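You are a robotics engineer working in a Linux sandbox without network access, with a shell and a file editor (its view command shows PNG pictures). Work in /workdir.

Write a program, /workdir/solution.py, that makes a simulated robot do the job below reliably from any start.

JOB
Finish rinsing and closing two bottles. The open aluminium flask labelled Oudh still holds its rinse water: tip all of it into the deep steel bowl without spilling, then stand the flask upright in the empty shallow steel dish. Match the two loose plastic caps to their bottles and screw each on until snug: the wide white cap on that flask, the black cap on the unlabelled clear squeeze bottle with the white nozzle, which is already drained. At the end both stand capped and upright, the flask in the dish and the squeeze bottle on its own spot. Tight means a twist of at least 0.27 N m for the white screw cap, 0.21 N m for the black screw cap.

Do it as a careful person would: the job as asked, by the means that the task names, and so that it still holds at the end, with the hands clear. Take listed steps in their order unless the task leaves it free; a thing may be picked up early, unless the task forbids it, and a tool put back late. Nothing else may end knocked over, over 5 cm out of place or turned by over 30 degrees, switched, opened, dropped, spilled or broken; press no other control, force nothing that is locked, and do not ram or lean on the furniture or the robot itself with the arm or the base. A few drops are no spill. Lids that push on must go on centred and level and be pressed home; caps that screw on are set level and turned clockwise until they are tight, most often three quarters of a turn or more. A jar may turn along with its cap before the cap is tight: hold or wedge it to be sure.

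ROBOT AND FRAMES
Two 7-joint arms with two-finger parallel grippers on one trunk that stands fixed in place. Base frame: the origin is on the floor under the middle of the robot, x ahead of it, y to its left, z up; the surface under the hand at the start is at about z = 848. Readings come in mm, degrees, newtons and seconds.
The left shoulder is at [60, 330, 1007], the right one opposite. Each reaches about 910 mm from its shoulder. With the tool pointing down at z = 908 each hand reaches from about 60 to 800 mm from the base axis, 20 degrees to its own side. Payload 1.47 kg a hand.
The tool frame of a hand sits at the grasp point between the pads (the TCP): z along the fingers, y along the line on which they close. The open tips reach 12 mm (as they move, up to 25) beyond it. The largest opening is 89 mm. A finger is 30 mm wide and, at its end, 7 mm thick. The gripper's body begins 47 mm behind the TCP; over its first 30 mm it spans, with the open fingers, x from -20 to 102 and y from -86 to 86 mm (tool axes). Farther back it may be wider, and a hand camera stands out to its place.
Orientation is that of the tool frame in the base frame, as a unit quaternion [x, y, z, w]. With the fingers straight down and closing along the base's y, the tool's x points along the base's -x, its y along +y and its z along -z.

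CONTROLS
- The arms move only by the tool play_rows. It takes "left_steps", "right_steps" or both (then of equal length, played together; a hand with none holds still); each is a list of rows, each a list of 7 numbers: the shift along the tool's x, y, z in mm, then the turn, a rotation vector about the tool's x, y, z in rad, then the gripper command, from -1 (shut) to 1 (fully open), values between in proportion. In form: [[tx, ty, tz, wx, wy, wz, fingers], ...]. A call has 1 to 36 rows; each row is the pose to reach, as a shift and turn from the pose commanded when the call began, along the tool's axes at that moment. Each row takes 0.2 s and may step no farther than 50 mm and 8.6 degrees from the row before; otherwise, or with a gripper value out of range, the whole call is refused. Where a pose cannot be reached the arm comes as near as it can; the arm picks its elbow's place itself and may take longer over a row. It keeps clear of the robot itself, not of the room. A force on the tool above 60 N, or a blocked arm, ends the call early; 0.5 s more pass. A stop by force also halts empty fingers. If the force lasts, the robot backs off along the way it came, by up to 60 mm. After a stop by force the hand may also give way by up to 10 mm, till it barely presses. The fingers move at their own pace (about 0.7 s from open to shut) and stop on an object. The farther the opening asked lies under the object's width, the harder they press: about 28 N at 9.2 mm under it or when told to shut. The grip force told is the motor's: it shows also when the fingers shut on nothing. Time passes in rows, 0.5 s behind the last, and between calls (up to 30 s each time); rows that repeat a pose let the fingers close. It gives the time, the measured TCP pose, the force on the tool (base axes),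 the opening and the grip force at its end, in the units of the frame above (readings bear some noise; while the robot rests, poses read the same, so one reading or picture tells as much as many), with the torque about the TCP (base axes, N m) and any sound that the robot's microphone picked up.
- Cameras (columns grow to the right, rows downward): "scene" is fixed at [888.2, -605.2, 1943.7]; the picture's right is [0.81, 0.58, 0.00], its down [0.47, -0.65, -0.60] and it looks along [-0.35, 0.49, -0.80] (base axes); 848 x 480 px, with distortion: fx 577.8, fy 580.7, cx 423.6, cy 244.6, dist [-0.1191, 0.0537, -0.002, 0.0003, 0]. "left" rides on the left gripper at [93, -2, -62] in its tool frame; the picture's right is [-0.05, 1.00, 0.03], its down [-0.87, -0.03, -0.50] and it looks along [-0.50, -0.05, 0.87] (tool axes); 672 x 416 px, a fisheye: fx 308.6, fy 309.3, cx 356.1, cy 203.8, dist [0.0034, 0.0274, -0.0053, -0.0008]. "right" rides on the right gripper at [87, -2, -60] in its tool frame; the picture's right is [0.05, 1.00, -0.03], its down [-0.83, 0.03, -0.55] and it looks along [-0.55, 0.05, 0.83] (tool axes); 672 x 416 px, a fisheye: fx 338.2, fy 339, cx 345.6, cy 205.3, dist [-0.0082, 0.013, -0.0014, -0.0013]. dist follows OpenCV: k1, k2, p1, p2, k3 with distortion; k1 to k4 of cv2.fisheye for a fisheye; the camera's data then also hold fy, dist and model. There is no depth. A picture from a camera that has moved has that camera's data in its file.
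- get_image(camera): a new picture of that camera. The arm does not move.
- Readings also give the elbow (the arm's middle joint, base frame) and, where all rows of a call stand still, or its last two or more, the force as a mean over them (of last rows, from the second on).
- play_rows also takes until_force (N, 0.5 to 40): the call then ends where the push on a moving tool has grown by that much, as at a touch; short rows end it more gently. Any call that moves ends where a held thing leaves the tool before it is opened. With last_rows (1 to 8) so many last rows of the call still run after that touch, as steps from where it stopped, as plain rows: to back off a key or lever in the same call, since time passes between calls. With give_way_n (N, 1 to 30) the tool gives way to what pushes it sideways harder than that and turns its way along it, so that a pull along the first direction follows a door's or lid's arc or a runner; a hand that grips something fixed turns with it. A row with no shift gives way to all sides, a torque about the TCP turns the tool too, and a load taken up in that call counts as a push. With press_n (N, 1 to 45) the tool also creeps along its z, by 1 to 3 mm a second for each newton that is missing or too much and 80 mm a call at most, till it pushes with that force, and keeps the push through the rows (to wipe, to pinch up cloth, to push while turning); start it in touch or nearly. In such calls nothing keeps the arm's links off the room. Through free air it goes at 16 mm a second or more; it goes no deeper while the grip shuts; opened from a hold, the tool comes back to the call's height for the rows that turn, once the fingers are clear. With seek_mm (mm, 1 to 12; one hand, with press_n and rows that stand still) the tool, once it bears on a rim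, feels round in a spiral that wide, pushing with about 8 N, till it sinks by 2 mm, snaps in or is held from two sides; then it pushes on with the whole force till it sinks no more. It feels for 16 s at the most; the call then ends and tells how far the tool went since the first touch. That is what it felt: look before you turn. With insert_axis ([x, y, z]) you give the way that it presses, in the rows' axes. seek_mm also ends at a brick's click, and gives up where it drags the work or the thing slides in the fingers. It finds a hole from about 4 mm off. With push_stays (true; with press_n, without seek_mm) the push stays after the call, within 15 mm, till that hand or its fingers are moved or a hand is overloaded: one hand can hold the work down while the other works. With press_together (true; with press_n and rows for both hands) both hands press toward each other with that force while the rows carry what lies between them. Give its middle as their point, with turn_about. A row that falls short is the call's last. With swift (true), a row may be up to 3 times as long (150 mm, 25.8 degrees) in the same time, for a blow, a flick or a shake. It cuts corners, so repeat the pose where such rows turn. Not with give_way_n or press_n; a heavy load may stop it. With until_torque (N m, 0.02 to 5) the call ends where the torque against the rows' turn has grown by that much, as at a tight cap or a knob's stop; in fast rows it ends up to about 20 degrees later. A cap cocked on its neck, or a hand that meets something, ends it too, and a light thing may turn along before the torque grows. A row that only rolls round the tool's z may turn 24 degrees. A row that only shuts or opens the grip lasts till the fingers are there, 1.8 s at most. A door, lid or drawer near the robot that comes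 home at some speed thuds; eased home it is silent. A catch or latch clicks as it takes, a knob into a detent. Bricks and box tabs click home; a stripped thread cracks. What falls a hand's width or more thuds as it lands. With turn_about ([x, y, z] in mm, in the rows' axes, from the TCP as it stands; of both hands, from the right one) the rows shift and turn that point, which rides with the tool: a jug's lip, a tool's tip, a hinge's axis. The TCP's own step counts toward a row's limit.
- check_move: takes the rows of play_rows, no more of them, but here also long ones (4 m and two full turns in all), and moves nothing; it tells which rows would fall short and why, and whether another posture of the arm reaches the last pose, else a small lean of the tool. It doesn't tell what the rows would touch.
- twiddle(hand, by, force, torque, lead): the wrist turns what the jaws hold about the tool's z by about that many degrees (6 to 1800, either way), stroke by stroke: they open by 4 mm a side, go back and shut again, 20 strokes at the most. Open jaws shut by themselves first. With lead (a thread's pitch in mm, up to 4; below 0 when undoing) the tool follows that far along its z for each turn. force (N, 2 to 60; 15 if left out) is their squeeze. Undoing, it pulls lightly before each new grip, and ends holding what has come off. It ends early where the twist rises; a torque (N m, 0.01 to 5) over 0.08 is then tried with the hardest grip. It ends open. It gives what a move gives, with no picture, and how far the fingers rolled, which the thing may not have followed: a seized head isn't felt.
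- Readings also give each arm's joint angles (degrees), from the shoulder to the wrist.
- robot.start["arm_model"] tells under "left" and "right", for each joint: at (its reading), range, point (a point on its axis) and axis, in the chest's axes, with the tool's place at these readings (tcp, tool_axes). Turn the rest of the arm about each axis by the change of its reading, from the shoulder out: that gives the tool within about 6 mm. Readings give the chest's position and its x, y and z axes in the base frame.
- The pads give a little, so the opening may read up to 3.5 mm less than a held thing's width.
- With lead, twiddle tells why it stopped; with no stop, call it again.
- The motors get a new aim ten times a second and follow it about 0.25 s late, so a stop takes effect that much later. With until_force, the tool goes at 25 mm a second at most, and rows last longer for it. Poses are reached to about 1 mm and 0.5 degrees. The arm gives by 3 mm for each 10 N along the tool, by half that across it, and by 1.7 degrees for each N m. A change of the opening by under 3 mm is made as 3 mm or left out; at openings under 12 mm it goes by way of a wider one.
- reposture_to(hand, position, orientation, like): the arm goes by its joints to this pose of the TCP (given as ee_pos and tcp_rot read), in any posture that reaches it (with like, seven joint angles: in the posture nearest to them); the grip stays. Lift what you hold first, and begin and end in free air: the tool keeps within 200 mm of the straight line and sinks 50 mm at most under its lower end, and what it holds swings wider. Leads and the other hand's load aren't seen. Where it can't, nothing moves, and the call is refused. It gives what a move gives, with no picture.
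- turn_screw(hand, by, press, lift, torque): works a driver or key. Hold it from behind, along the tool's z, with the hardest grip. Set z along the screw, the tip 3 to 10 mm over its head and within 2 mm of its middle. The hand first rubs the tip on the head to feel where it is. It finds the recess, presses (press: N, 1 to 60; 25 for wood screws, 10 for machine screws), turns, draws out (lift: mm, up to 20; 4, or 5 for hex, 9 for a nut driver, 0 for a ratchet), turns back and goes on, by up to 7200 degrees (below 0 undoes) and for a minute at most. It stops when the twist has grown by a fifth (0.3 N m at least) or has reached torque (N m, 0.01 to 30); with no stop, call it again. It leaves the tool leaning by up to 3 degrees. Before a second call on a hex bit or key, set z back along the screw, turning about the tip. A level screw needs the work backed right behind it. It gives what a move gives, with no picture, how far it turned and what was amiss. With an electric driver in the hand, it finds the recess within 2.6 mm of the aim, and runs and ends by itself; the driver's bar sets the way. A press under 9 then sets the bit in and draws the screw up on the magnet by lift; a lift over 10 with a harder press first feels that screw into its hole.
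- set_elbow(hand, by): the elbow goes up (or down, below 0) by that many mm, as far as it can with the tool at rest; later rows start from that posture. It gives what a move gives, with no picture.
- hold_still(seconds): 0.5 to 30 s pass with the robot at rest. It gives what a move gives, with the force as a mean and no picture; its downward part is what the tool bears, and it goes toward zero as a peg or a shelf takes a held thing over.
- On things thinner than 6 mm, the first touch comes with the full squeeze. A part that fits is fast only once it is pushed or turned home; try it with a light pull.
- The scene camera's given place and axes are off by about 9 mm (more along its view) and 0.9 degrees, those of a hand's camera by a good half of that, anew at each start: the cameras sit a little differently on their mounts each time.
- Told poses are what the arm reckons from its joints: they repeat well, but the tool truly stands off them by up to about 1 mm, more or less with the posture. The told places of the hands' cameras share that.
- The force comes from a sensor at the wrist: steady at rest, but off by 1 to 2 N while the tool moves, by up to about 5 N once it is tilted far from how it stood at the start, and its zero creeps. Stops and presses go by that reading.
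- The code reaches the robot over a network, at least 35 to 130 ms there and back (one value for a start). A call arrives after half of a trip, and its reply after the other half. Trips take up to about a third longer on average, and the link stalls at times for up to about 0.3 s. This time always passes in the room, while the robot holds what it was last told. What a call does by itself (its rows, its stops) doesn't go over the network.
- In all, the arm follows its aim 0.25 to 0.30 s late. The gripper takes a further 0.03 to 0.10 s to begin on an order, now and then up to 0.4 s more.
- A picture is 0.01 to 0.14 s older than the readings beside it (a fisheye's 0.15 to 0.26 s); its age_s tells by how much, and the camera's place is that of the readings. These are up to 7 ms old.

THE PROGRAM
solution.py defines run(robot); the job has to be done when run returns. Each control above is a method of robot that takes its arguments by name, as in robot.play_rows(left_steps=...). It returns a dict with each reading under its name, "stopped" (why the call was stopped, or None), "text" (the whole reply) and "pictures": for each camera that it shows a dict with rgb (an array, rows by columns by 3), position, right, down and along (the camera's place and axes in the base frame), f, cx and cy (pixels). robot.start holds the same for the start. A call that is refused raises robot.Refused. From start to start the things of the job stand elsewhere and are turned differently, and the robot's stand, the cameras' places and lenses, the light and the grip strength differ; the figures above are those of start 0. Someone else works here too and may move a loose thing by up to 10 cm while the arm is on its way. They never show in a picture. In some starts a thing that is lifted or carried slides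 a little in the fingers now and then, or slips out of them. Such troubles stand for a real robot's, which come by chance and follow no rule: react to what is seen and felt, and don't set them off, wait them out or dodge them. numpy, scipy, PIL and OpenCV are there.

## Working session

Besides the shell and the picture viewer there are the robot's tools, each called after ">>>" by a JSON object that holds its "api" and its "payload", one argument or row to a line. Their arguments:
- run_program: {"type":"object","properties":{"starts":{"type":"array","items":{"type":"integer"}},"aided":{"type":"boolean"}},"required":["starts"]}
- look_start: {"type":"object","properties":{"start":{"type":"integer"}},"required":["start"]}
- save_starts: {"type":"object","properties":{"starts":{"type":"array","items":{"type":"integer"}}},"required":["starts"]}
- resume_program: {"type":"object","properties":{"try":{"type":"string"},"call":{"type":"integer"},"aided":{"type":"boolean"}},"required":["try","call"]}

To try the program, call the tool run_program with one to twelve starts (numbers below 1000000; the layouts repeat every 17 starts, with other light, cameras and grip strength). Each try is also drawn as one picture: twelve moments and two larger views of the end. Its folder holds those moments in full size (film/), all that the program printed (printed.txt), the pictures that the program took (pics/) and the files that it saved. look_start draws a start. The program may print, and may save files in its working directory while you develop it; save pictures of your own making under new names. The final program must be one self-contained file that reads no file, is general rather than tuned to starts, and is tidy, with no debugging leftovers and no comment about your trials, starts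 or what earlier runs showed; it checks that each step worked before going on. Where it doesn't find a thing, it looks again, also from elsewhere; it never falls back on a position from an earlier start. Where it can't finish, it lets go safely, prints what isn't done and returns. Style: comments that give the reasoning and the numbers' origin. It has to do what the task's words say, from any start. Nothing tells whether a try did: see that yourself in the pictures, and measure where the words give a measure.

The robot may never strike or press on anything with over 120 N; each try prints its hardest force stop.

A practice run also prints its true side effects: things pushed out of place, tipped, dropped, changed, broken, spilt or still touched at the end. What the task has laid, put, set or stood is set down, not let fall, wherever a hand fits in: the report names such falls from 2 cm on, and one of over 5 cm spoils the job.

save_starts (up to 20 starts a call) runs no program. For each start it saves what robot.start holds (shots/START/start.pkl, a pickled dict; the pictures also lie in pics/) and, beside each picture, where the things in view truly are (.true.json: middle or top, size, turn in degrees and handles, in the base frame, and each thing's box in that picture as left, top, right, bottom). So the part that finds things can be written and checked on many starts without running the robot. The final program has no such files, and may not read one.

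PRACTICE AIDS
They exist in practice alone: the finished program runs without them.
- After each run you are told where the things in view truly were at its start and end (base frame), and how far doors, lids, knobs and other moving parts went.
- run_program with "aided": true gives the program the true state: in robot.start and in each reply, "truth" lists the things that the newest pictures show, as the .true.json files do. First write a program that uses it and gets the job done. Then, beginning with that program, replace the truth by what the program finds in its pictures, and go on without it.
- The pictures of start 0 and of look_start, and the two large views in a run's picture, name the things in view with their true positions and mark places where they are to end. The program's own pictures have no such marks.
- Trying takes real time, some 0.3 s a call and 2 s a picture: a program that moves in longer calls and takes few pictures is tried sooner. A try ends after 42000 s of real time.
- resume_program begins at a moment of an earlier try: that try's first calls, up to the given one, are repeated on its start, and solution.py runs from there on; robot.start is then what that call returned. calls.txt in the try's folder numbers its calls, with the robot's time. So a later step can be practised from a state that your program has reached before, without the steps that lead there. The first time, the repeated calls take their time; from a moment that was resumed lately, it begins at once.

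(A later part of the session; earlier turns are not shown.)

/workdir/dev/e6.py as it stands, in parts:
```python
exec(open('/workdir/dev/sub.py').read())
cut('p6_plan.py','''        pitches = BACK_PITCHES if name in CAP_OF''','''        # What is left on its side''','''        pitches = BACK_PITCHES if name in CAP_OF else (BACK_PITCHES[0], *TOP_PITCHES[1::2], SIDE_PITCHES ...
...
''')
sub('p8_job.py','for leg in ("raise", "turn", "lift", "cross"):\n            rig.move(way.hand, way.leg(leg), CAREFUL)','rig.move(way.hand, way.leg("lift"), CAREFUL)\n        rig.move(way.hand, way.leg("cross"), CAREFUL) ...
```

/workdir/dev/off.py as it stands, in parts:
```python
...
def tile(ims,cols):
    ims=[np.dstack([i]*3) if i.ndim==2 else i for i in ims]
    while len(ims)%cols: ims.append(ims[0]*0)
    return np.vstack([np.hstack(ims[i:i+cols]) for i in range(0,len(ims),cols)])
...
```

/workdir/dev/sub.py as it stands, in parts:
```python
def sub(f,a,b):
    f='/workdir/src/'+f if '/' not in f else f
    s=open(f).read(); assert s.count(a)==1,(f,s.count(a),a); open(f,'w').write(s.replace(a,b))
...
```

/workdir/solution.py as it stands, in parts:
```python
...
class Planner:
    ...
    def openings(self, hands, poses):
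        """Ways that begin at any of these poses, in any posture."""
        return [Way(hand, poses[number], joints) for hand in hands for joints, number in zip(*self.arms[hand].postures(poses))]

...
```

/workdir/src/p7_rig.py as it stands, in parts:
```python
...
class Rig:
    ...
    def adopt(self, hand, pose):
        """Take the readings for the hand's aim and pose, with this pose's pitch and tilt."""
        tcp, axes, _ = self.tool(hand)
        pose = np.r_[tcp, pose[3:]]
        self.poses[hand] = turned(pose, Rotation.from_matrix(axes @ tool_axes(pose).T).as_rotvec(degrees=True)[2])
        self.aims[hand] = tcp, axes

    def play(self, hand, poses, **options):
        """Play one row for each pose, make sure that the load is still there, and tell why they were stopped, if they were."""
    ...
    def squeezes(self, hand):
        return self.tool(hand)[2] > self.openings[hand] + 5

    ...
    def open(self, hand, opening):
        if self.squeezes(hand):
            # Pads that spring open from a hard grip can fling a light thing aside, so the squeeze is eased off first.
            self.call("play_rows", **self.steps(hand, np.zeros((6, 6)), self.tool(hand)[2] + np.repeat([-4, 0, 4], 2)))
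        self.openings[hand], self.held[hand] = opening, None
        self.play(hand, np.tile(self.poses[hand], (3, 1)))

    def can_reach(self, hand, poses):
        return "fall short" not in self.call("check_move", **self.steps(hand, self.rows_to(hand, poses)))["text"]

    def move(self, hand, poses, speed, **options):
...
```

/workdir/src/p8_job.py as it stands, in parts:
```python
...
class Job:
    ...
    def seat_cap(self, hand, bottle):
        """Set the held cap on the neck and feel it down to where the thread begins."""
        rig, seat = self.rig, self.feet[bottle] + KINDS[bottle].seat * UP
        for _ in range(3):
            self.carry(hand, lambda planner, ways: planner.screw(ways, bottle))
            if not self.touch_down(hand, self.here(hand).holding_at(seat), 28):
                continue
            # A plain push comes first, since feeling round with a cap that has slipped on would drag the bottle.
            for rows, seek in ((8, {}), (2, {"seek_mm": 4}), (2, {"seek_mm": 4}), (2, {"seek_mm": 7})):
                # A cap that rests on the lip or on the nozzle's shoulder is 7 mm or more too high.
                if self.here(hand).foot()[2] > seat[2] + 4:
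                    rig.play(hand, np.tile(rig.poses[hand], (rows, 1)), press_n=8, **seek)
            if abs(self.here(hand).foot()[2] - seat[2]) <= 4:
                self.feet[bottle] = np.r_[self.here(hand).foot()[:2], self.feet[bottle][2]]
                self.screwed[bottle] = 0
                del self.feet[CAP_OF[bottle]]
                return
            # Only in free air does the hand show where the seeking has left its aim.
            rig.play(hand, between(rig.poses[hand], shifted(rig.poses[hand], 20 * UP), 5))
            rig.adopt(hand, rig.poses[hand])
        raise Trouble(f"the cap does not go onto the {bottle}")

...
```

```bash
cd /workdir && grep -n -E "^(survey|turn_over|stand_up|close|shift|TROUBLE|clear_hands|bring_home)" runs/047_start109/log.txt | cut -c1-150; grep -n -B22 -A25 "fell short" runs/047_start109/log.txt | cut -c1-230
```

```text
1:survey
83:stand_up black cap
113:survey
187:bring_home flask
188:close bottle
214:TROUBLE the black cap is the other way up
215:clear_hands
231:survey
304:bring_home flask
305:turn_over black cap
378:close bottle
439:TROUBLE the right hand did not arrive: it fell short
440:clear_hands
457:survey
526:bring_home flask
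527:close bottle
610:bring_home bottle
611:shift bottle [839.7  61.3 846.5]
417-      view 64 right
418-        slide [-0.7  1.   1.2] 1.0 0.63
419-  -> has_slid False
420-    267 t1221 play_r r [434.   85.  913.9] yaw -38.8 F [0.1, -0.2, -1.0] T [0.03, 0.03, 0.02] g 25.3 28N q [45, 20, 3, 101, -1, 60, 88]   
421-has_slid right
422-    268 t1222 hold_s r [433.7  85.  914.1] yaw -38.7 F [0.2, -0.1, -1.0] T [0.02, 0.04, 0.02] g 25.3 29N q [45, 20, 3, 101, -1, 60, 88]   
423-        TRUE black screw cap [433.0, 86.0, 902.0] foot [889.0, 915.0] yaw 141.0 tilt 0
424-      view 65 right
425-        slide [-1.1  2.   0.6] -1.0 0.44
426-  -> has_slid False
427-  -> carry Way(right 2.1 lift [318, 11, 914, -24, 0, 0, 0] q[47, -4, 6, 131, 1, 53, 76] | cross [434, 86, 914, -39, 0, 0, 0] q[46, 20, 3, 100, -1, 60, 88] | lower [434, 86, 827, -39, 0, 0, 0] q[46, 26, 3, 106, -2, 48, 88] | st
428-touch_down right [433.7  86.2 827.5 -38.9   0.    0.    0. ] 28
429-    270 t1225 play_r r [433.9  85.4 855.7] yaw -38.7 F [0.2, 0.1, -0.8] T [-0.01, 0.05, 0.02] g 25.3 28N q [45, 24, 3, 105, -2, 52, 88] {'until_force': 5}  
430-    271 t1229 play_r r [433.7  85.5 837.9] yaw -38.7 F [0.2, 0.2, -0.4] T [-0.02, 0.02, 0.02] g 25.3 28N q [45, 25, 3, 106, -2, 49, 88] {'until_force': 3} stopped in row 15 (right hand): the force on the tool changed by as muc
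431-  -> touch_down True
432-    272 t1231 play_r r [434.3  85.9 837.7] yaw -38.8 F [-3.1, -3.3, 7.8] T [-0.18, 0.07, 0.01] g 25.3 28N q [45, 26, 3, 105, -2, 49, 88] {'press_n': 8}  
433-    273 t1241 play_r r [434.3  85.7 831.8] yaw -39.0 F [0.2, 0.0, -1.1] T [0.01, 0.04, 0.02] g 25.3 28N q [45, 26, 3, 106, -1, 48, 87] {'press_n': 8, 'seek_mm': 4} stopped in row 2 (right hand): it sank and bears again, or is 
434-    274 t1258 play_r r [435.6  82.6 827.7] yaw -38.8 F [-2.9, 5.5, 5.4] T [-0.05, 0.27, 0.0] g 25.3 28N q [45, 26, 3, 107, -2, 47, 88] {'press_n': 8, 'seek_mm': 4}  {'the right tool went since the first touch': [0.6, -3.3, 0.0
435-tighten right bottle
436-    275 t1261 play_r r [434.5  84.4 827.8] yaw -38.6 F [0.5, 0.2, -0.8] T [-0.03, 0.08, 0.02] g 29.4 0N q [45, 26, 3, 106, -2, 48, 88]   
437-    276 t1263 play_r r [437.6  76.7 823. ] yaw -39.2 F [0.2, 0.1, -0.9] T [-0.01, 0.04, 0.02] g 36.5 0N q [45, 26, 3, 107, -2, 47, 88]   
438-    277 t1264 play_r r [438.   75.7 822.7] yaw -39.2 F [0.3, 0.1, -1.0] T [0.01, 0.07, 0.02] g 36.5 0N q [45, 26, 3, 107, -2, 47, 88]   
439:TROUBLE the right hand did not arrive: it fell short
440-clear_hands
441-put_aside right
442-unload right
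443-    278 t1265 play_r r [438.2  76.3 822.8] yaw -39.2 F [0.3, 0.0, -1.1] T [0.01, 0.07, 0.02] g 60.5 0N q [44, 26, 3, 107, -1, 47, 87]   
444-rise right
445-    279 t1270 play_r r [ 439.3   76.1 1095.8] yaw -39.2 F [0.2, 0.3, -0.8] T [-0.04, 0.05, 0.02] g 60.5 0N q [44, 17, 4, 74, -1, 89, 87]   
446-    280 t1273 repost r [ 299.4 -399.9 1150.2] yaw -0.3 F [0.1, 0.2, -0.5] T [-0.03, 0.03, 0.02] g 60.5 0N q [-16, -40, 0, 121, 0, 100, -16]   
447-    281 t1275 play_r r [ 299.7 -399.8 1150.3] yaw 0.2 F [0.3, 0.2, -0.7] T [-0.03, 0.07, 0.02] g 88.3 0N q [-15, -40, -1, 121, 0, 100, -16]   
448-put_aside left
449-unload left
450-    282 t1276 play_r l [433.4  94.4 770.6] yaw -84.1 F [0.0, 1.2, 2.4] T [0.31, 0.06, -0.05] g 43.5 28N q [1, 39, -1, 134, 96, 85, -173] {'until_force': 3} stopped in row 3 (left hand): the force on the tool changed by as much
451-    283 t1279 play_r l [433.4  94.4 770.6] yaw -84.1 F [0.1, 1.1, 1.7] T [0.28, 0.05, -0.05] g 47.4 0N q [1, 39, -1, 134, 96, 85, -173]   
452-    284 t1280 play_r l [433.4  94.4 770.7] yaw -84.1 F [0.1, 1.1, 1.7] T [0.26, 0.05, -0.05] g 67.2 0N q [1, 39, -1, 135, 96, 84, -173]   
453-rise left
454-    285 t1286 play_r l [ 433.4   94.7 1096.3] yaw -84.2 F [0.1, 1.1, 1.6] T [0.26, 0.05, -0.05] g 67.2 0N q [1, -17, -1, 143, 89, 81, -125]   
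455-    286 t1289 repost l [ 300.   400.  1149.8] yaw 0.1 F [-0.7, 0.0, -0.6] T [0.0, -0.09, 0.0] g 67.2 0N q [-16, -41, 0, 121, 0, 100, -16]   
456-    287 t1290 play_r l [ 299.6  400.2 1149.9] yaw 0.1 F [-0.5, 0.2, -0.1] T [-0.01, -0.07, 0.0] g 89.0 0N q [-16, -41, 0, 121, 0, 100, -16]   
457-survey
458-    288 t1292 hold_s l [ 299.7  400.2 1149.9] yaw 0.1 F [-0.5, 0.2, -0.1] T [-0.01, -0.06, -0.01] g 89.0 0N q [-16, -41, 0, 121, 0, 100, -16]   
459-      view 66 left
460-    290 t1293 hold_s l [ 299.7  400.2 1149.9] yaw 0.1 F [-0.4, 0.1, -0.1] T [-0.01, -0.06, 0.0] g 89.0 0N q [-16, -41, 0, 121, 0, 100, -16]   
461-      view 67 right
462-    292 t1295 repost l [ 409.8  169.9 1089.8] yaw -82.0 F [-0.2, 0.6, 0.2] T [-0.07, -0.02, 0.01] g 89.0 0N q [14, -26, 0, 125, 19, 74, -72]   
463-    293 t1296 hold_s l [ 409.7  169.9 1090.1] yaw -81.9 F [-0.3, 0.7, 0.1] T [-0.08, -0.02, 0.0] g 89.0 0N q [14, -26, 0, 125, 19, 74, -72]   
464-        TRUE black screw cap [434.0, 86.0, 815.0] foot [802.0, 828.0] yaw 141.0 tilt 0
```

View /workdir/runs/047_start109/film.png

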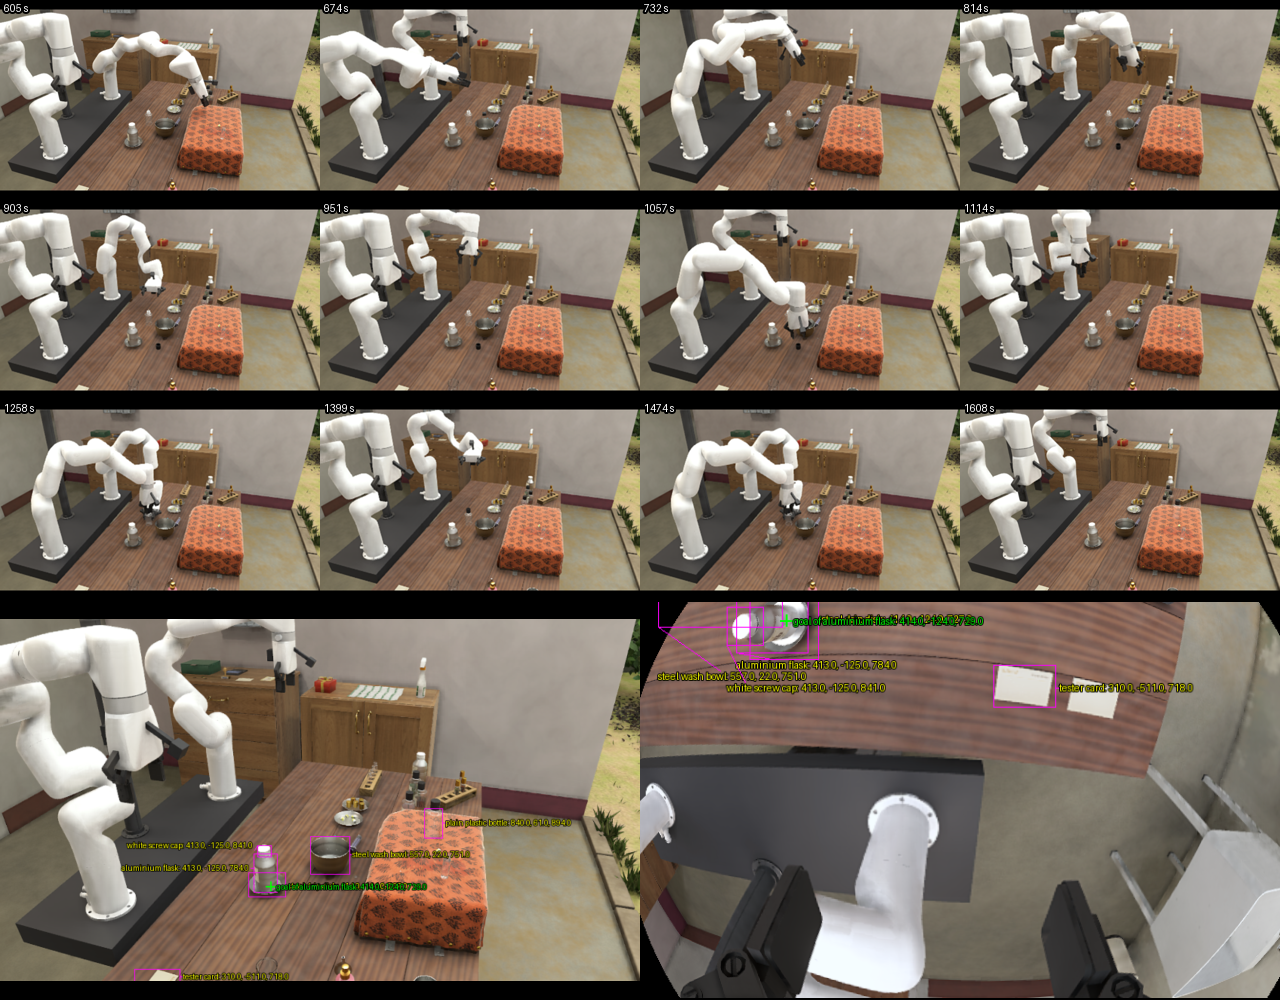

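```bash
cd /workdir && python - <<'E'
exec(open('dev/sub.py').read())
sub('p8_job.py','''            # A plain push comes first, since feeling round with a cap that has slipped on would drag the bottle.
            for rows, seek in ((8, {}), (2, {"seek_mm": 4}), (2, {"seek_mm": 4}), (2, {"seek_mm": 7})):
''','''            # A plain push comes before each search, since feeling round with a cap that has slipped on would drag the bottle.
            for seek in ({}, {"seek_mm": 4}, {}, {"seek_mm": 4}, {}, {"seek_mm": 7}, {}):
''')
sub('p8_job.py','''np.tile(rig.poses[hand], (rows, 1)), press_n=8, **seek)''','''np.tile(rig.poses[hand], (2 if seek else 8, 1)), press_n=8, **seek)''')
sub('p7_rig.py','''        if self.squeezes(hand):
            # Pads''','''        squeezed = self.squeezes(hand)
        if squeezed:
            # Pads''')
sub('p7_rig.py','''        self.openings[hand], self.held[hand] = opening, None
        self.play(hand, np.tile(self.poses[hand], (3, 1)))
''','''        self.openings[hand], self.held[hand] = opening, None
        self.play(hand, np.tile(self.poses[hand], (3, 1)))
        if squeezed:
            # Once it is free, the hand springs to where its aim really is.
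            self.adopt(hand, self.poses[hand])
''')
E
dev/build.sh; awk 'length>135' solution.py | head; awk '{print length}' src/p*.py | sort -n | tail -3
```

```text
1840 solution.py
    print(f"Not done: {'; '.join(undone)}." if undone else "Done: the flask is emptied, and both bottles stand capped in their places.")
    h = k.get("hand") or k.get("camera") or ("left" if "left_steps" in k else "right" if "right_steps" in k else getattr(self, "lasthand", "left")); self.lasthand = h
            if t["name"] in ("aluminium flask", "white screw cap", "black screw cap", "plain plastic bottle", "steel wash bowl", "steel drip dish"):
                if not any(np.abs(np.subtract(k[0], key[0])).max() < 1.5 and abs(k[1] - key[1]) < 2 for k in seen): seen.append(key); L("        TRUE", t["name"], t["centre"], "foot", t.get("foot_top_z"), "yaw", t.get("yaw"), "tilt", t.get("tilt"))
        extra = {a: b for a, b in r.items() if not a.startswith(("left", "right", "chest", "text", "time", "stopped", "pictures", "truth"))}
        L("   ", self.n, "t%.0f" % r["time"], control[:6], h[0], np.array(r[h + "_ee_pos"]), "yaw %.1f" % (bearing(R[:, 1]) + 90), "F", r[h + "_wrist_force"], "T", r[h + "_ft_torque"], "g", r[h + "_finger_gap"], "%.0fN" % r[h + "_gripper_force"], "q", np.round(r[h + "_joint angles"]).astype(int).tolist(),
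          {a: b for a, b in k.items() if not a.endswith("steps") and a not in ("position", "orientation", "like", "hand", "seconds")} or "", (r["stopped"] or "")[:110], extra or "")
    self.number = len(_views); _views.append((p, hand, tool, mount, screens, getattr(_job[0].rig, "truth", None), dict(held=dict(_job[0].rig.held), where=list(_stack), feet=dict(_job[0].feet), fallen=dict(_job[0].fallen), capped=set(_job[0].screwed), poses=dict(_job[0].rig.poses), offsets=dict(getattr(_job[0], "offsets", getattr(_job[0], "loads", {})))))); L("      view", self.number, hand)
            if isinstance(x, Way): return f"Way({x.hand} {x.cost:.1f} " + " | ".join(f"{n} {np.round(p[-1]).astype(int).tolist()} q{np.round(np.degrees(j[-1])).astype(int).tolist()}" for n, p, j in x.legs) + ")"
    if callable(_f) and not isinstance(_f, staticmethod) and _n not in ("__init__", "planner", "here", "guise", "home", "at_home", "twist", "park", "fallen"): _wrap(Job, _n)
134
134
136
```

>>> {"api": "run_program", "payload": {
  "starts": [112,113,114,115,116,117]
}}

```text
start 112: the program ran to its end; ended at 805 s after 380 calls; force stops 0; side effects: none; picture: runs/048_start112/film.png
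truly, at the start (base frame, mm): aluminium flask middle [542.0, -99.0, 782.0], turned -90.0 degrees; steel wash bowl middle [634.0, 57.0, 754.0], turned 108.0 degrees; steel drip dish middle [432.0, -78.0, 730.0], turned -90.0 degrees; plain plastic bottle middle [853.0, 119.0, 897.0], turned -90.0 degrees
truly, at the end (base frame, mm): aluminium flask middle [433.0, -78.0, 786.0], turned -119.0 degrees; steel wash bowl middle [634.0, 57.0, 754.0], turned 108.0 degrees; steel drip dish middle [432.0, -78.0, 730.0], turned -90.0 degrees; plain plastic bottle middle [854.0, 118.0, 897.0], turned -84.0 degrees; tester card middle [340.0, -467.0, 721.0], turned -90.0 degrees
truly, parts that move: syringe plunger slides from 0 (shut) to 58 (open) mm: -0 at the start, -0 to -0 on the way, -0 at the end; atomiser button slides from 0 (shut) to 6 (open) mm: -0 at the start, -0 to -0 on the way, -0 at the end; oil pump slides from 0 (shut) to 13 (open) mm: -0 at the start, -0 to -0 on the way, -0 at the end; kitchen scale tare button slides from 0 (shut) to 2 (open) mm: -0 at the start, -0 to -0 on the way, -0 at the end
The white cap is tight: 0.52 N m after 276 degrees.
The black cap is tight: 0.27 N m after 474 degrees.
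Done: the flask is emptied, and both bottles stand capped in their places.
robot 805 s, cpu 119 s, 384 MB

start 113: the program ran to its end; ended at 759 s after 343 calls; force stops 0; side effects: none; picture: runs/048_start113/film.png
truly, at the start (base frame, mm): aluminium flask middle [580.0, -101.0, 785.0], turned -83.0 degrees; steel wash bowl middle [622.0, 11.0, 756.0], turned 131.0 degrees; steel drip dish middle [468.0, -94.0, 732.0], turned -83.0 degrees; plain plastic bottle middle [861.0, 154.0, 899.0], turned -83.0 degrees
truly, at the end (base frame, mm): aluminium flask middle [470.0, -93.0, 789.0], turned -81.0 degrees; steel wash bowl middle [622.0, 11.0, 756.0], turned 131.0 degrees; steel drip dish middle [469.0, -94.0, 732.0], turned -84.0 degrees; plain plastic bottle middle [867.0, 148.0, 899.0], turned -90.0 degrees
truly, parts that move: syringe plunger slides from 0 (shut) to 58 (open) mm: -0 at the start, -0 to -0 on the way, -0 at the end; atomiser button slides from 0 (shut) to 6 (open) mm: -0 at the start, -0 to -0 on the way, -0 at the end; oil pump slides from 0 (shut) to 13 (open) mm: -0 at the start, -0 to -0 on the way, -0 at the end; kitchen scale tare button slides from 0 (shut) to 2 (open) mm: -0 at the start, -0 to -0 on the way, -0 at the end
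The white cap is tight: 0.63 N m after 265 degrees.
The black cap is tight: 0.39 N m after 449 degrees.
Done: the flask is emptied, and both bottles stand capped in their places.
robot 759 s, cpu 129 s, 417 MB

start 114: the program ran to its end; ended at 695 s after 314 calls; force stops 0; side effects: none; picture: runs/048_start114/film.png
truly, at the start (base frame, mm): aluminium flask middle [719.0, 69.0, 776.0], turned 85.0 degrees; steel wash bowl middle [644.0, -56.0, 747.0], turned -176.0 degrees; steel drip dish middle [827.0, 40.0, 723.0], turned 85.0 degrees; plain plastic bottle middle [391.0, -122.0, 890.0], turned 85.0 degrees; white nozzle middle [391.0, -122.0, 936.0], turned 85.0 degrees; black screw cap middle [456.0, -179.0, 857.0], turned 85.0 degrees; roller plug middle [374.0, -30.0, 850.0], turned -49.0 degrees; roll-on bottle middle [358.0, 71.0, 877.0], turned 85.0 degrees; black screw cap middle [465.0, -420.0, 808.0], turned 88.0 degrees; oil pump middle [388.0, 485.0, 903.0], slid to -0.0 (shut 0.0, open 13.0)
truly, at the end (base frame, mm): aluminium flask middle [825.0, 41.0, 780.0], turned 100.0 degrees; steel wash bowl middle [644.0, -56.0, 747.0], turned -176.0 degrees; steel drip dish middle [826.0, 40.0, 723.0], turned 85.0 degrees; plain plastic bottle middle [391.0, -123.0, 890.0], turned 86.0 degrees; oil pump middle [388.0, 485.0, 903.0], slid to -0.0 (shut 0.0, open 13.0); black screw cap middle [391.0, -123.0, 938.0], turned 9.0 degrees; black screw cap middle [465.0, -420.0, 808.0], turned 88.0 degrees; black screw cap middle [427.0, -507.0, 808.0], turned 87.0 degrees; pump bottle middle [374.0, 486.0, 796.0], turned 85.0 degrees; glass stirring rod middle [398.0, 367.0, 774.0], turned 97.0 degrees; black screw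 cap middle [449.0, -600.0, 808.0], turned 85.0 degrees; steel tumbler middle [400.0, 352.0, 749.0], turned 97.0 degrees; gold cap middle [326.0, -624.0, 789.0], turned 93.0 degrees; attar stock bottle middle [465.0, -420.0, 760.0], turned 88.0 degrees; attar stock bottle middle [427.0, -507.0, 760.0], turned 87.0 degrees; roll-on bottle middle [358.0, 71.0, 877.0], turned 85.0 degrees
truly, parts that move: oil pump slides from 0 (shut) to 13 (open) mm: -0 at the start, -0 to -0 on the way, -0 at the end; atomiser button slides from 0 (shut) to 6 (open) mm: -0 at the start, -0 to -0 on the way, -0 at the end; gift case lid turns from 0 (shut) to 105 (open) degrees: -0 at the start, -0 to -0 on the way, -0 at the end; syringe plunger slides from 0 (shut) to 58 (open) mm: -0 at the start, -0 to -0 on the way, -0 at the end
The white cap is tight: 0.49 N m after 277 degrees.
The black cap is tight: 0.36 N m after 451 degrees.
Done: the flask is emptied, and both bottles stand capped in their places.
robot 695 s, cpu 138 s, 493 MB

start 115: the program ran to its end; ended at 779 s after 324 calls; force stops 0; side effects: none; picture: runs/048_start115/film.png
truly, at the start (base frame, mm): aluminium flask middle [692.0, 82.0, 767.0], turned 87.0 degrees; steel wash bowl middle [584.0, -95.0, 738.0], turned 74.0 degrees; steel drip dish middle [801.0, 56.0, 714.0], turned 87.0 degrees; plain plastic bottle middle [370.0, -120.0, 881.0], turned 87.0 degrees; roll-on bottle middle [331.0, 72.0, 868.0], turned 87.0 degrees; white nozzle middle [370.0, -120.0, 927.0], turned 87.0 degrees; roller plug middle [350.0, -29.0, 841.0], turned -47.0 degrees; black screw cap middle [437.0, -174.0, 848.0], turned 87.0 degrees; glass stirring rod middle [310.0, 342.0,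 765.0], turned 130.0 degrees; atomiser button middle [426.0, 402.0, 803.0], slid to -0.0 (shut 0.0, open 6.0); oil pump middle [348.0, 487.0, 894.0], slid to -0.0 (shut 0.0, open 13.0); steel tumbler middle [319.0, 331.0, 740.0], turned 130.0 degrees
truly, at the end (base frame, mm): aluminium flask middle [800.0, 57.0, 771.0], turned 95.0 degrees; steel wash bowl middle [584.0, -95.0, 738.0], turned 74.0 degrees; steel drip dish middle [801.0, 56.0, 714.0], turned 87.0 degrees; plain plastic bottle middle [370.0, -120.0, 881.0], turned 87.0 degrees; oil pump middle [348.0, 487.0, 894.0], slid to -0.0 (shut 0.0, open 13.0); black screw cap middle [370.0, -120.0, 929.0], turned 7.0 degrees; atomiser button middle [426.0, 402.0, 803.0], slid to -0.0 (shut 0.0, open 6.0); black screw cap middle [454.0, -416.0, 799.0], turned 90.0 degrees; black screw cap middle [419.0, -504.0, 799.0], turned 88.0 degrees; pump bottle middle [334.0, 487.0, 787.0], turned 87.0 degrees; glass stirring rod middle [310.0, 342.0, 765.0], turned 130.0 degrees; steel tumbler middle [319.0, 331.0, 740.0], turned 130.0 degrees; black screw cap middle [444.0, -595.0, 799.0], turned 87.0 degrees; rose water atomiser middle [426.0, 402.0, 748.0], turned 87.0 degrees; gold cap middle [282.0, -618.0, 780.0], turned 81.0 degrees; roll-on bottle middle [331.0, 72.0, 868.0], turned 87.0 degrees
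truly, parts that move: atomiser button slides from 0 (shut) to 6 (open) mm: -0 at the start, -0 to -0 on the way, -0 at the end; oil pump slides from 0 (shut) to 13 (open) mm: -0 at the start, -0 to -0 on the way, -0 at the end; kitchen scale tare button slides from 0 (shut) to 2 (open) mm: -0 at the start, -0 to -0 on the way, -0 at the end; gift case lid turns from 0 (shut) to 105 (open) degrees: -0 at the start, -0 to -0 on the way, -0 at the end; syringe plunger slides from 0 (shut) to 58 (open) mm: -0 at the start, -0 to -0 on the way, -0 at the end
The white cap is tight: 0.50 N m after 273 degrees.
The black cap is tight: 0.40 N m after 450 degrees.
Done: the flask is emptied, and both bottles stand capped in their places.
robot 779 s, cpu 150 s, 438 MB

start 116: the program ran to its end; ended at 1088 s after 522 calls; force stops 0; side effects: none; picture: runs/048_start116/film.png
truly, at the start (base frame, mm): aluminium flask middle [691.0, 58.0, 780.0], turned 86.0 degrees; steel wash bowl middle [603.0, -54.0, 751.0], turned 15.0 degrees; steel drip dish middle [799.0, 30.0, 727.0], turned 86.0 degrees; plain plastic bottle middle [367.0, -140.0, 894.0], turned 86.0 degrees; white nozzle middle [367.0, -140.0, 940.0], turned 86.0 degrees; black screw cap middle [433.0, -195.0, 861.0], turned 86.0 degrees; roll-on bottle middle [330.0, 53.0, 881.0], turned 86.0 degrees; roller plug middle [348.0, -48.0, 854.0], turned -48.0 degrees; black screw cap middle [446.0, -436.0, 812.0], turned 89.0 degrees; black screw cap middle [410.0, -524.0, 812.0], turned 88.0 degrees; attar stock bottle middle [446.0, -436.0, 764.0], turned 89.0 degrees; syringe middle [595.0, -238.0, 727.0], turned 80.0 degrees; syringe plunger middle [598.0, -220.0, 727.0],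 slid to -0.0 (shut 0.0, open 58.0); oil pump middle [353.0, 467.0, 907.0], slid to -0.0 (shut 0.0, open 13.0)
truly, at the end (base frame, mm): aluminium flask middle [799.0, 30.0, 784.0], turned 119.0 degrees; steel wash bowl middle [603.0, -54.0, 751.0], turned 15.0 degrees; steel drip dish middle [799.0, 30.0, 727.0], turned 86.0 degrees; plain plastic bottle middle [366.0, -140.0, 894.0], turned 86.0 degrees; oil pump middle [353.0, 467.0, 907.0], slid to -0.0 (shut 0.0, open 13.0); black screw cap middle [366.0, -140.0, 942.0], turned 14.0 degrees; black screw cap middle [446.0, -436.0, 812.0], turned 89.0 degrees; pump bottle middle [339.0, 468.0, 800.0], turned 86.0 degrees; black screw cap middle [410.0, -524.0, 812.0], turned 88.0 degrees; glass stirring rod middle [292.0, 350.0, 778.0], turned 121.0 degrees; atomiser button middle [479.0, 357.0, 816.0], slid to -0.0 (shut 0.0, open 6.0); steel tumbler middle [300.0, 338.0, 753.0], turned 121.0 degrees; black screw cap middle [434.0, -616.0, 812.0], turned 86.0 degrees; attar stock bottle middle [446.0, -436.0, 764.0], turned 89.0 degrees; attar stock bottle middle [410.0, -524.0, 764.0], turned 88.0 degrees; rose water atomiser middle [479.0, 357.0, 761.0], turned 112.0 degrees
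truly, parts that move: syringe plunger slides from 0 (shut) to 58 (open) mm: -0 at the start, -0 to -0 on the way, -0 at the end; oil pump slides from 0 (shut) to 13 (open) mm: -0 at the start, -0 to -0 on the way, -0 at the end; atomiser button slides from 0 (shut) to 6 (open) mm: -0 at the start, -0 to -0 on the way, -0 at the end; gift case lid turns from 0 (shut) to 105 (open) degrees: -0 at the start, -0 to -0 on the way, -0 at the end
The white cap is tight: 0.49 N m after 273 degrees.
Trouble: there is no free way to carry the black cap.
Trouble: there is no free way to carry the black cap.
The black cap is tight: 0.42 N m after 452 degrees.
Done: the flask is emptied, and both bottles stand capped in their places.
robot 1088 s, cpu 274 s, 436 MB

start 117: the program ran to its end; ended at 674 s after 311 calls; force stops 0; side effects: none; picture: runs/048_start117/film.png
truly, at the start (base frame, mm): aluminium flask middle [700.0, 75.0, 780.0], turned 95.0 degrees; steel wash bowl middle [663.0, -53.0, 751.0], turned 0.0 degrees; steel drip dish middle [811.0, 65.0, 727.0], turned 95.0 degrees; plain plastic bottle middle [412.0, -173.0, 894.0], turned 95.0 degrees; white nozzle middle [412.0, -173.0, 940.0], turned 95.0 degrees; roll-on bottle middle [344.0, 11.0, 881.0], turned 95.0 degrees; roller plug middle [378.0, -86.0, 854.0], turned -38.0 degrees; black screw cap middle [486.0, -217.0, 861.0], turned 95.0 degrees; oil pump middle [299.0, 423.0, 907.0], slid to -0.0 (shut 0.0, open 13.0); atomiser button middle [442.0, 342.0, 816.0], slid to -0.0 (shut 0.0, open 6.0); glass stirring rod middle [313.0, 283.0, 778.0], turned 36.0 degrees
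truly, at the end (base frame, mm): aluminium flask middle [809.0, 68.0, 784.0], turned 107.0 degrees; steel wash bowl middle [663.0, -53.0, 751.0], turned 0.0 degrees; steel drip dish middle [811.0, 65.0, 727.0], turned 95.0 degrees; plain plastic bottle middle [411.0, -173.0, 894.0], turned 94.0 degrees; oil pump middle [299.0, 423.0, 907.0], slid to -0.0 (shut 0.0, open 13.0); black screw cap middle [411.0, -173.0, 942.0], turned 4.0 degrees; pump bottle middle [285.0, 422.0, 800.0], turned 95.0 degrees; atomiser button middle [442.0, 342.0, 816.0], slid to -0.0 (shut 0.0, open 6.0); glass stirring rod middle [313.0, 283.0, 778.0], turned 36.0 degrees; black screw cap middle [539.0, -453.0, 812.0], turned 99.0 degrees; steel tumbler middle [301.0, 275.0, 753.0], turned 36.0 degrees; rose water atomiser middle [442.0, 342.0, 761.0], turned 80.0 degrees; black screw cap middle [518.0, -545.0, 812.0], turned 97.0 degrees; gift case lid middle [280.0, 576.0, 755.0], turned to -0.0 degrees (shut 0.0, open 105.0); roller plug middle [378.0, -86.0, 854.0], turned -38.0 degrees
truly, parts that move: oil pump slides from 0 (shut) to 13 (open) mm: -0 at the start, -0 to -0 on the way, -0 at the end; atomiser button slides from 0 (shut) to 6 (open) mm: -0 at the start, -0 to -0 on the way, -0 at the end; syringe plunger slides from 0 (shut) to 58 (open) mm: -0 at the start, -0 to -0 on the way, -0 at the end; gift case lid turns from 0 (shut) to 105 (open) degrees: -0 at the start, -0 to -0 on the way, -0 at the end
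The white cap is tight: 0.44 N m after 273 degrees.
The black cap is tight: 0.39 N m after 452 degrees.
Done: the flask is emptied, and both bottles stand capped in their places.
robot 674 s, cpu 108 s, 460 MB
```

```bash
cd /workdir; grep -n -E "^(survey|turn_over|stand_up|close|shift|TROUBLE|clear_hands|bring_home|arrangement|  -> arr)" runs/048_start116/log.txt | cut -c1-150; n=$(grep -n -m1 TROUBLE runs/048_start116/log.txt | cut -d: -f1); sed -n "$((n-45)),$((n+12))p" runs/048_start116/log.txt | cut -c1-420
```

```text
1:survey
179:bring_home flask
180:close flask
181:arrangement flask
182:  -> arrangement {'flask': array([440. ,  80. , 847.3])}
183:shift flask [440.   80.  847.3]
346:bring_home flask
347:shift flask None
399:close bottle
400:arrangement bottle
401:  -> arrangement {}
446:TROUBLE there is no free way to carry the black cap
447:clear_hands
497:survey
570:bring_home flask
571:close bottle
572:arrangement bottle
573:  -> arrangement {}
618:TROUBLE there is no free way to carry the black cap
619:clear_hands
669:survey
742:bring_home flask
743:close bottle
744:arrangement bottle
745:  -> arrangement {}
859:bring_home bottle
  -> arrangement {}
take Way(left 2.2 grip [369, -133, 899, -108, 84, 0, 0] q[33, 26, 0, 124, 100, 77, -150] | approach [391, -66, 1097, -108, 84, 0, 0] q[28, 0, -5, 125, 88, 82, -125]) bottle
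approach Way(left 2.2 grip [369, -133, 899, -108, 84, 0, 0] q[33, 26, 0, 124, 100, 77, -150] | approach [391, -66, 1097, -108, 84, 0, 0] q[28, 0, -5, 125, 88, 82, -125]) bottle
    229 t516 repost l [ 390.   -66.7 1096.6] yaw 252.0 F [0.5, 0.1, 0.1] T [-0.04, 0.05, -0.03] g 88.4 0N q [20, 0, 3, 126, 88, 82, -124]   
    230 t517 play_r l [ 390.1  -66.2 1097.5] yaw 252.0 F [0.4, 0.2, -0.1] T [-0.07, 0.05, -0.01] g 88.4 0N q [20, 0, 3, 125, 88, 82, -125]   
    231 t519 play_r l [ 390.7  -66.2 1024. ] yaw 251.9 F [0.2, 0.2, 0.0] T [-0.06, 0.05, 0.01] g 88.4 0N q [20, 7, 4, 128, 89, 82, -135]   
    232 t520 hold_s l [ 390.8  -66.2 1024.4] yaw 251.9 F [0.2, 0.2, 0.2] T [-0.03, 0.04, 0.01] g 88.4 0N q [20, 7, 4, 128, 89, 82, -135]   
      view 45 left
has_moved bottle view45
        refine ['bottle'] [ 366.9 -139.5  847.3] -> [ 366.3 -140.2  847.3] 0.72
  -> has_moved True
    234 t526 play_r l [ 368.  -133.9  898.9] yaw 251.9 F [0.5, 0.5, 0.3] T [-0.02, 0.03, -0.01] g 88.4 0N q [25, 26, 9, 124, 98, 74, -151] {'until_force': 6}  
    235 t528 play_r l [ 368.1 -133.7  898.9] yaw 251.9 F [0.3, 0.7, 0.3] T [-0.03, 0.04, 0.02] g 42.9 28N q [25, 26, 8, 124, 98, 74, -151]   
take Way(right 3.0 grip [433, -194, 875, -72, 0, 0, 0] q[20, -6, 0, 140, 0, 46, 92] | approach [433, -194, 1097, -72, 0, 0, 0] q[20, -16, 0, 112, 0, 84, 92] | lift [433, -194, 1045, -72, 0, 0, 0] q[20, -16, 0, 121, 0, 75, 92] | cross [367, -139, 1045, -57, 0, 0, 0] q[26, -23, 5, 127, 2, 76, 87] | lower [367, -139, 959, -57, 0, 0, 0] q[26, -20, 5, 139, 2, 62, 87] | stroke [367, -139, 959, -137, 0, 0, 0] q[14, -21, 16,
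approach Way(right 3.0 grip [433, -194, 875, -72, 0, 0, 0] q[20, -6, 0, 140, 0, 46, 92] | approach [433, -194, 1097, -72, 0, 0, 0] q[20, -16, 0, 112, 0, 84, 92] | lift [433, -194, 1045, -72, 0, 0, 0] q[20, -16, 0, 121, 0, 75, 92] | cross [367, -139, 1045, -57, 0, 0, 0] q[26, -23, 5, 127, 2, 76, 87] | lower [367, -139, 959, -57, 0, 0, 0] q[26, -20, 5, 139, 2, 62, 87] | stroke [367, -139, 959, -137, 0, 0, 0] q[14, -21,
    236 t531 repost r [ 432.3 -194.6 1097.5] yaw -71.8 F [0.2, 0.4, 0.3] T [-0.05, 0.03, 0.01] g 88.9 0N q [18, -16, 2, 112, 0, 84, 92]   
    237 t533 play_r r [ 432.4 -193.9 1097.3] yaw -72.2 F [0.0, 0.2, 0.3] T [-0.02, -0.01, 0.02] g 49.9 0N q [18, -16, 2, 112, 0, 84, 92]   
    238 t536 play_r r [ 432.  -194.8  943.9] yaw -72.2 F [0.2, 0.3, 0.4] T [-0.04, 0.0, 0.02] g 49.5 0N q [17, -12, 3, 134, 0, 58, 92]   
    239 t536 hold_s r [ 432.4 -194.7  945. ] yaw -72.2 F [0.0, 0.5, 0.4] T [-0.06, -0.01, 0.02] g 49.9 0N q [17, -13, 3, 134, 0, 58, 92]   
      view 46 right
has_moved black cap view46
        refine ['black cap'] [ 432.5 -194.4  847.3] -> [ 432.7 -195.2  847.3] 0.87
  -> has_moved True
        hollow -0.22
    241 t538 play_r r [ 432.5 -195.1  904.6] yaw -72.2 F [0.0, 0.4, 0.3] T [-0.04, -0.01, 0.01] g 49.5 0N q [17, -9, 3, 138, 0, 51, 92]   
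touch_down right [ 432.7 -195.2  875.2  -72.     0.     0.     0. ] 7
    242 t540 play_r r [ 432.7 -195.   882. ] yaw -72.2 F [0.0, 0.2, 0.5] T [-0.02, -0.02, 0.02] g 49.9 0N q [17, -7, 3, 140, 0, 47, 92] {'until_force': 5}  
    243 t543 play_r r [ 433.1 -195.   870.6] yaw -72.2 F [-0.1, 0.0, 0.9] T [-0.01, 0.02, 0.02] g 49.9 0N q [17, -6, 3, 140, 0, 45, 92] {'until_force': 3} stopped in row 12 (right hand): the force on the tool changed by as much as was asked; the commanded pose now  
  -> touch_down True
    244 t544 play_r r [ 432.9 -195.1  874. ] yaw -72.2 F [0.1, 0.4, 0.2] T [-0.06, 0.0, 0.01] g 49.9 0N q [17, -6, 3, 140, 0, 46, 92]   
    245 t546 play_r r [ 432.9 -195.1  873.9] yaw -72.2 F [0.0, 0.5, 0.2] T [-0.06, 0.0, 0.01] g 26.0 28N q [17, -6, 3, 140, 0, 46, 92]   
seat_cap right bottle
carry right .
    246 t549 play_r r [ 433.2 -195.7 1044.3] yaw -72.2 F [0.0, 0.4, 0.2] T [-0.05, -0.01, 0.01] g 26.0 28N q [16, -16, 3, 121, 1, 75, 91]   
has_slid right
    247 t550 hold_s r [ 433.  -195.6 1043.9] yaw -72.0 F [-0.1, 0.2, 0.3] T [-0.02, -0.02, 0.01] g 26.0 28N q [16, -16, 3, 121, 1, 75, 91]   
      view 47 right
        slide [0.4 1.  0. ] 0.0 0.42
  -> has_slid False
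    249 t553 play_r r [ 366.1 -140.3 1043.4] yaw -56.9 F [0.1, 0.2, 0.3] T [-0.01, 0.01, 0.01] g 26.0 29N q [22, -23, 8, 127, 3, 76, 86]   
has_slid right
    250 t554 hold_s r [ 366.4 -140.6 1043.5] yaw -56.9 F [0.1, 0.2, 0.2] T [-0.02, 0.01, 0.02] g 26.0 29N q [22, -23, 8, 127, 3, 76, 86]   
      view 48 right
        slide [ 2.9  1.4 -8.4] -10.0 0.48
  -> has_slid True
TROUBLE there is no free way to carry the black cap
clear_hands
put_aside right
put right [ 432.7 -195.2  847.3]
carry right . None
    252 t557 play_r r [ 365.5 -140.7 1084.2] yaw -56.9 F [-0.1, 0.2, 0.4] T [-0.01, -0.04, 0.0] g 26.0 28N q [21, -24, 13, 120, -4, 83, 91]   
has_slid right
    253 t558 hold_s r [ 365.8 -140.8 1084.1] yaw -56.9 F [-0.1, 0.1, 0.1] T [-0.01, -0.03, 0.0] g 26.0 28N q [21, -24, 13, 120, -4, 82, 91]   
      view 49 right
        slide [-3.3  0.   8.8] 9.0 0.54
  -> has_slid True
    255 t560 play_r r [ 365.4 -140.3 1084.1] yaw -57.0 F [0.1, 0.3, 0.3] T [-0.04, 0.01, 0.01] g 26.0 28N q [21, -23, 9, 120, 3, 83, 86]   
has_slid right
```

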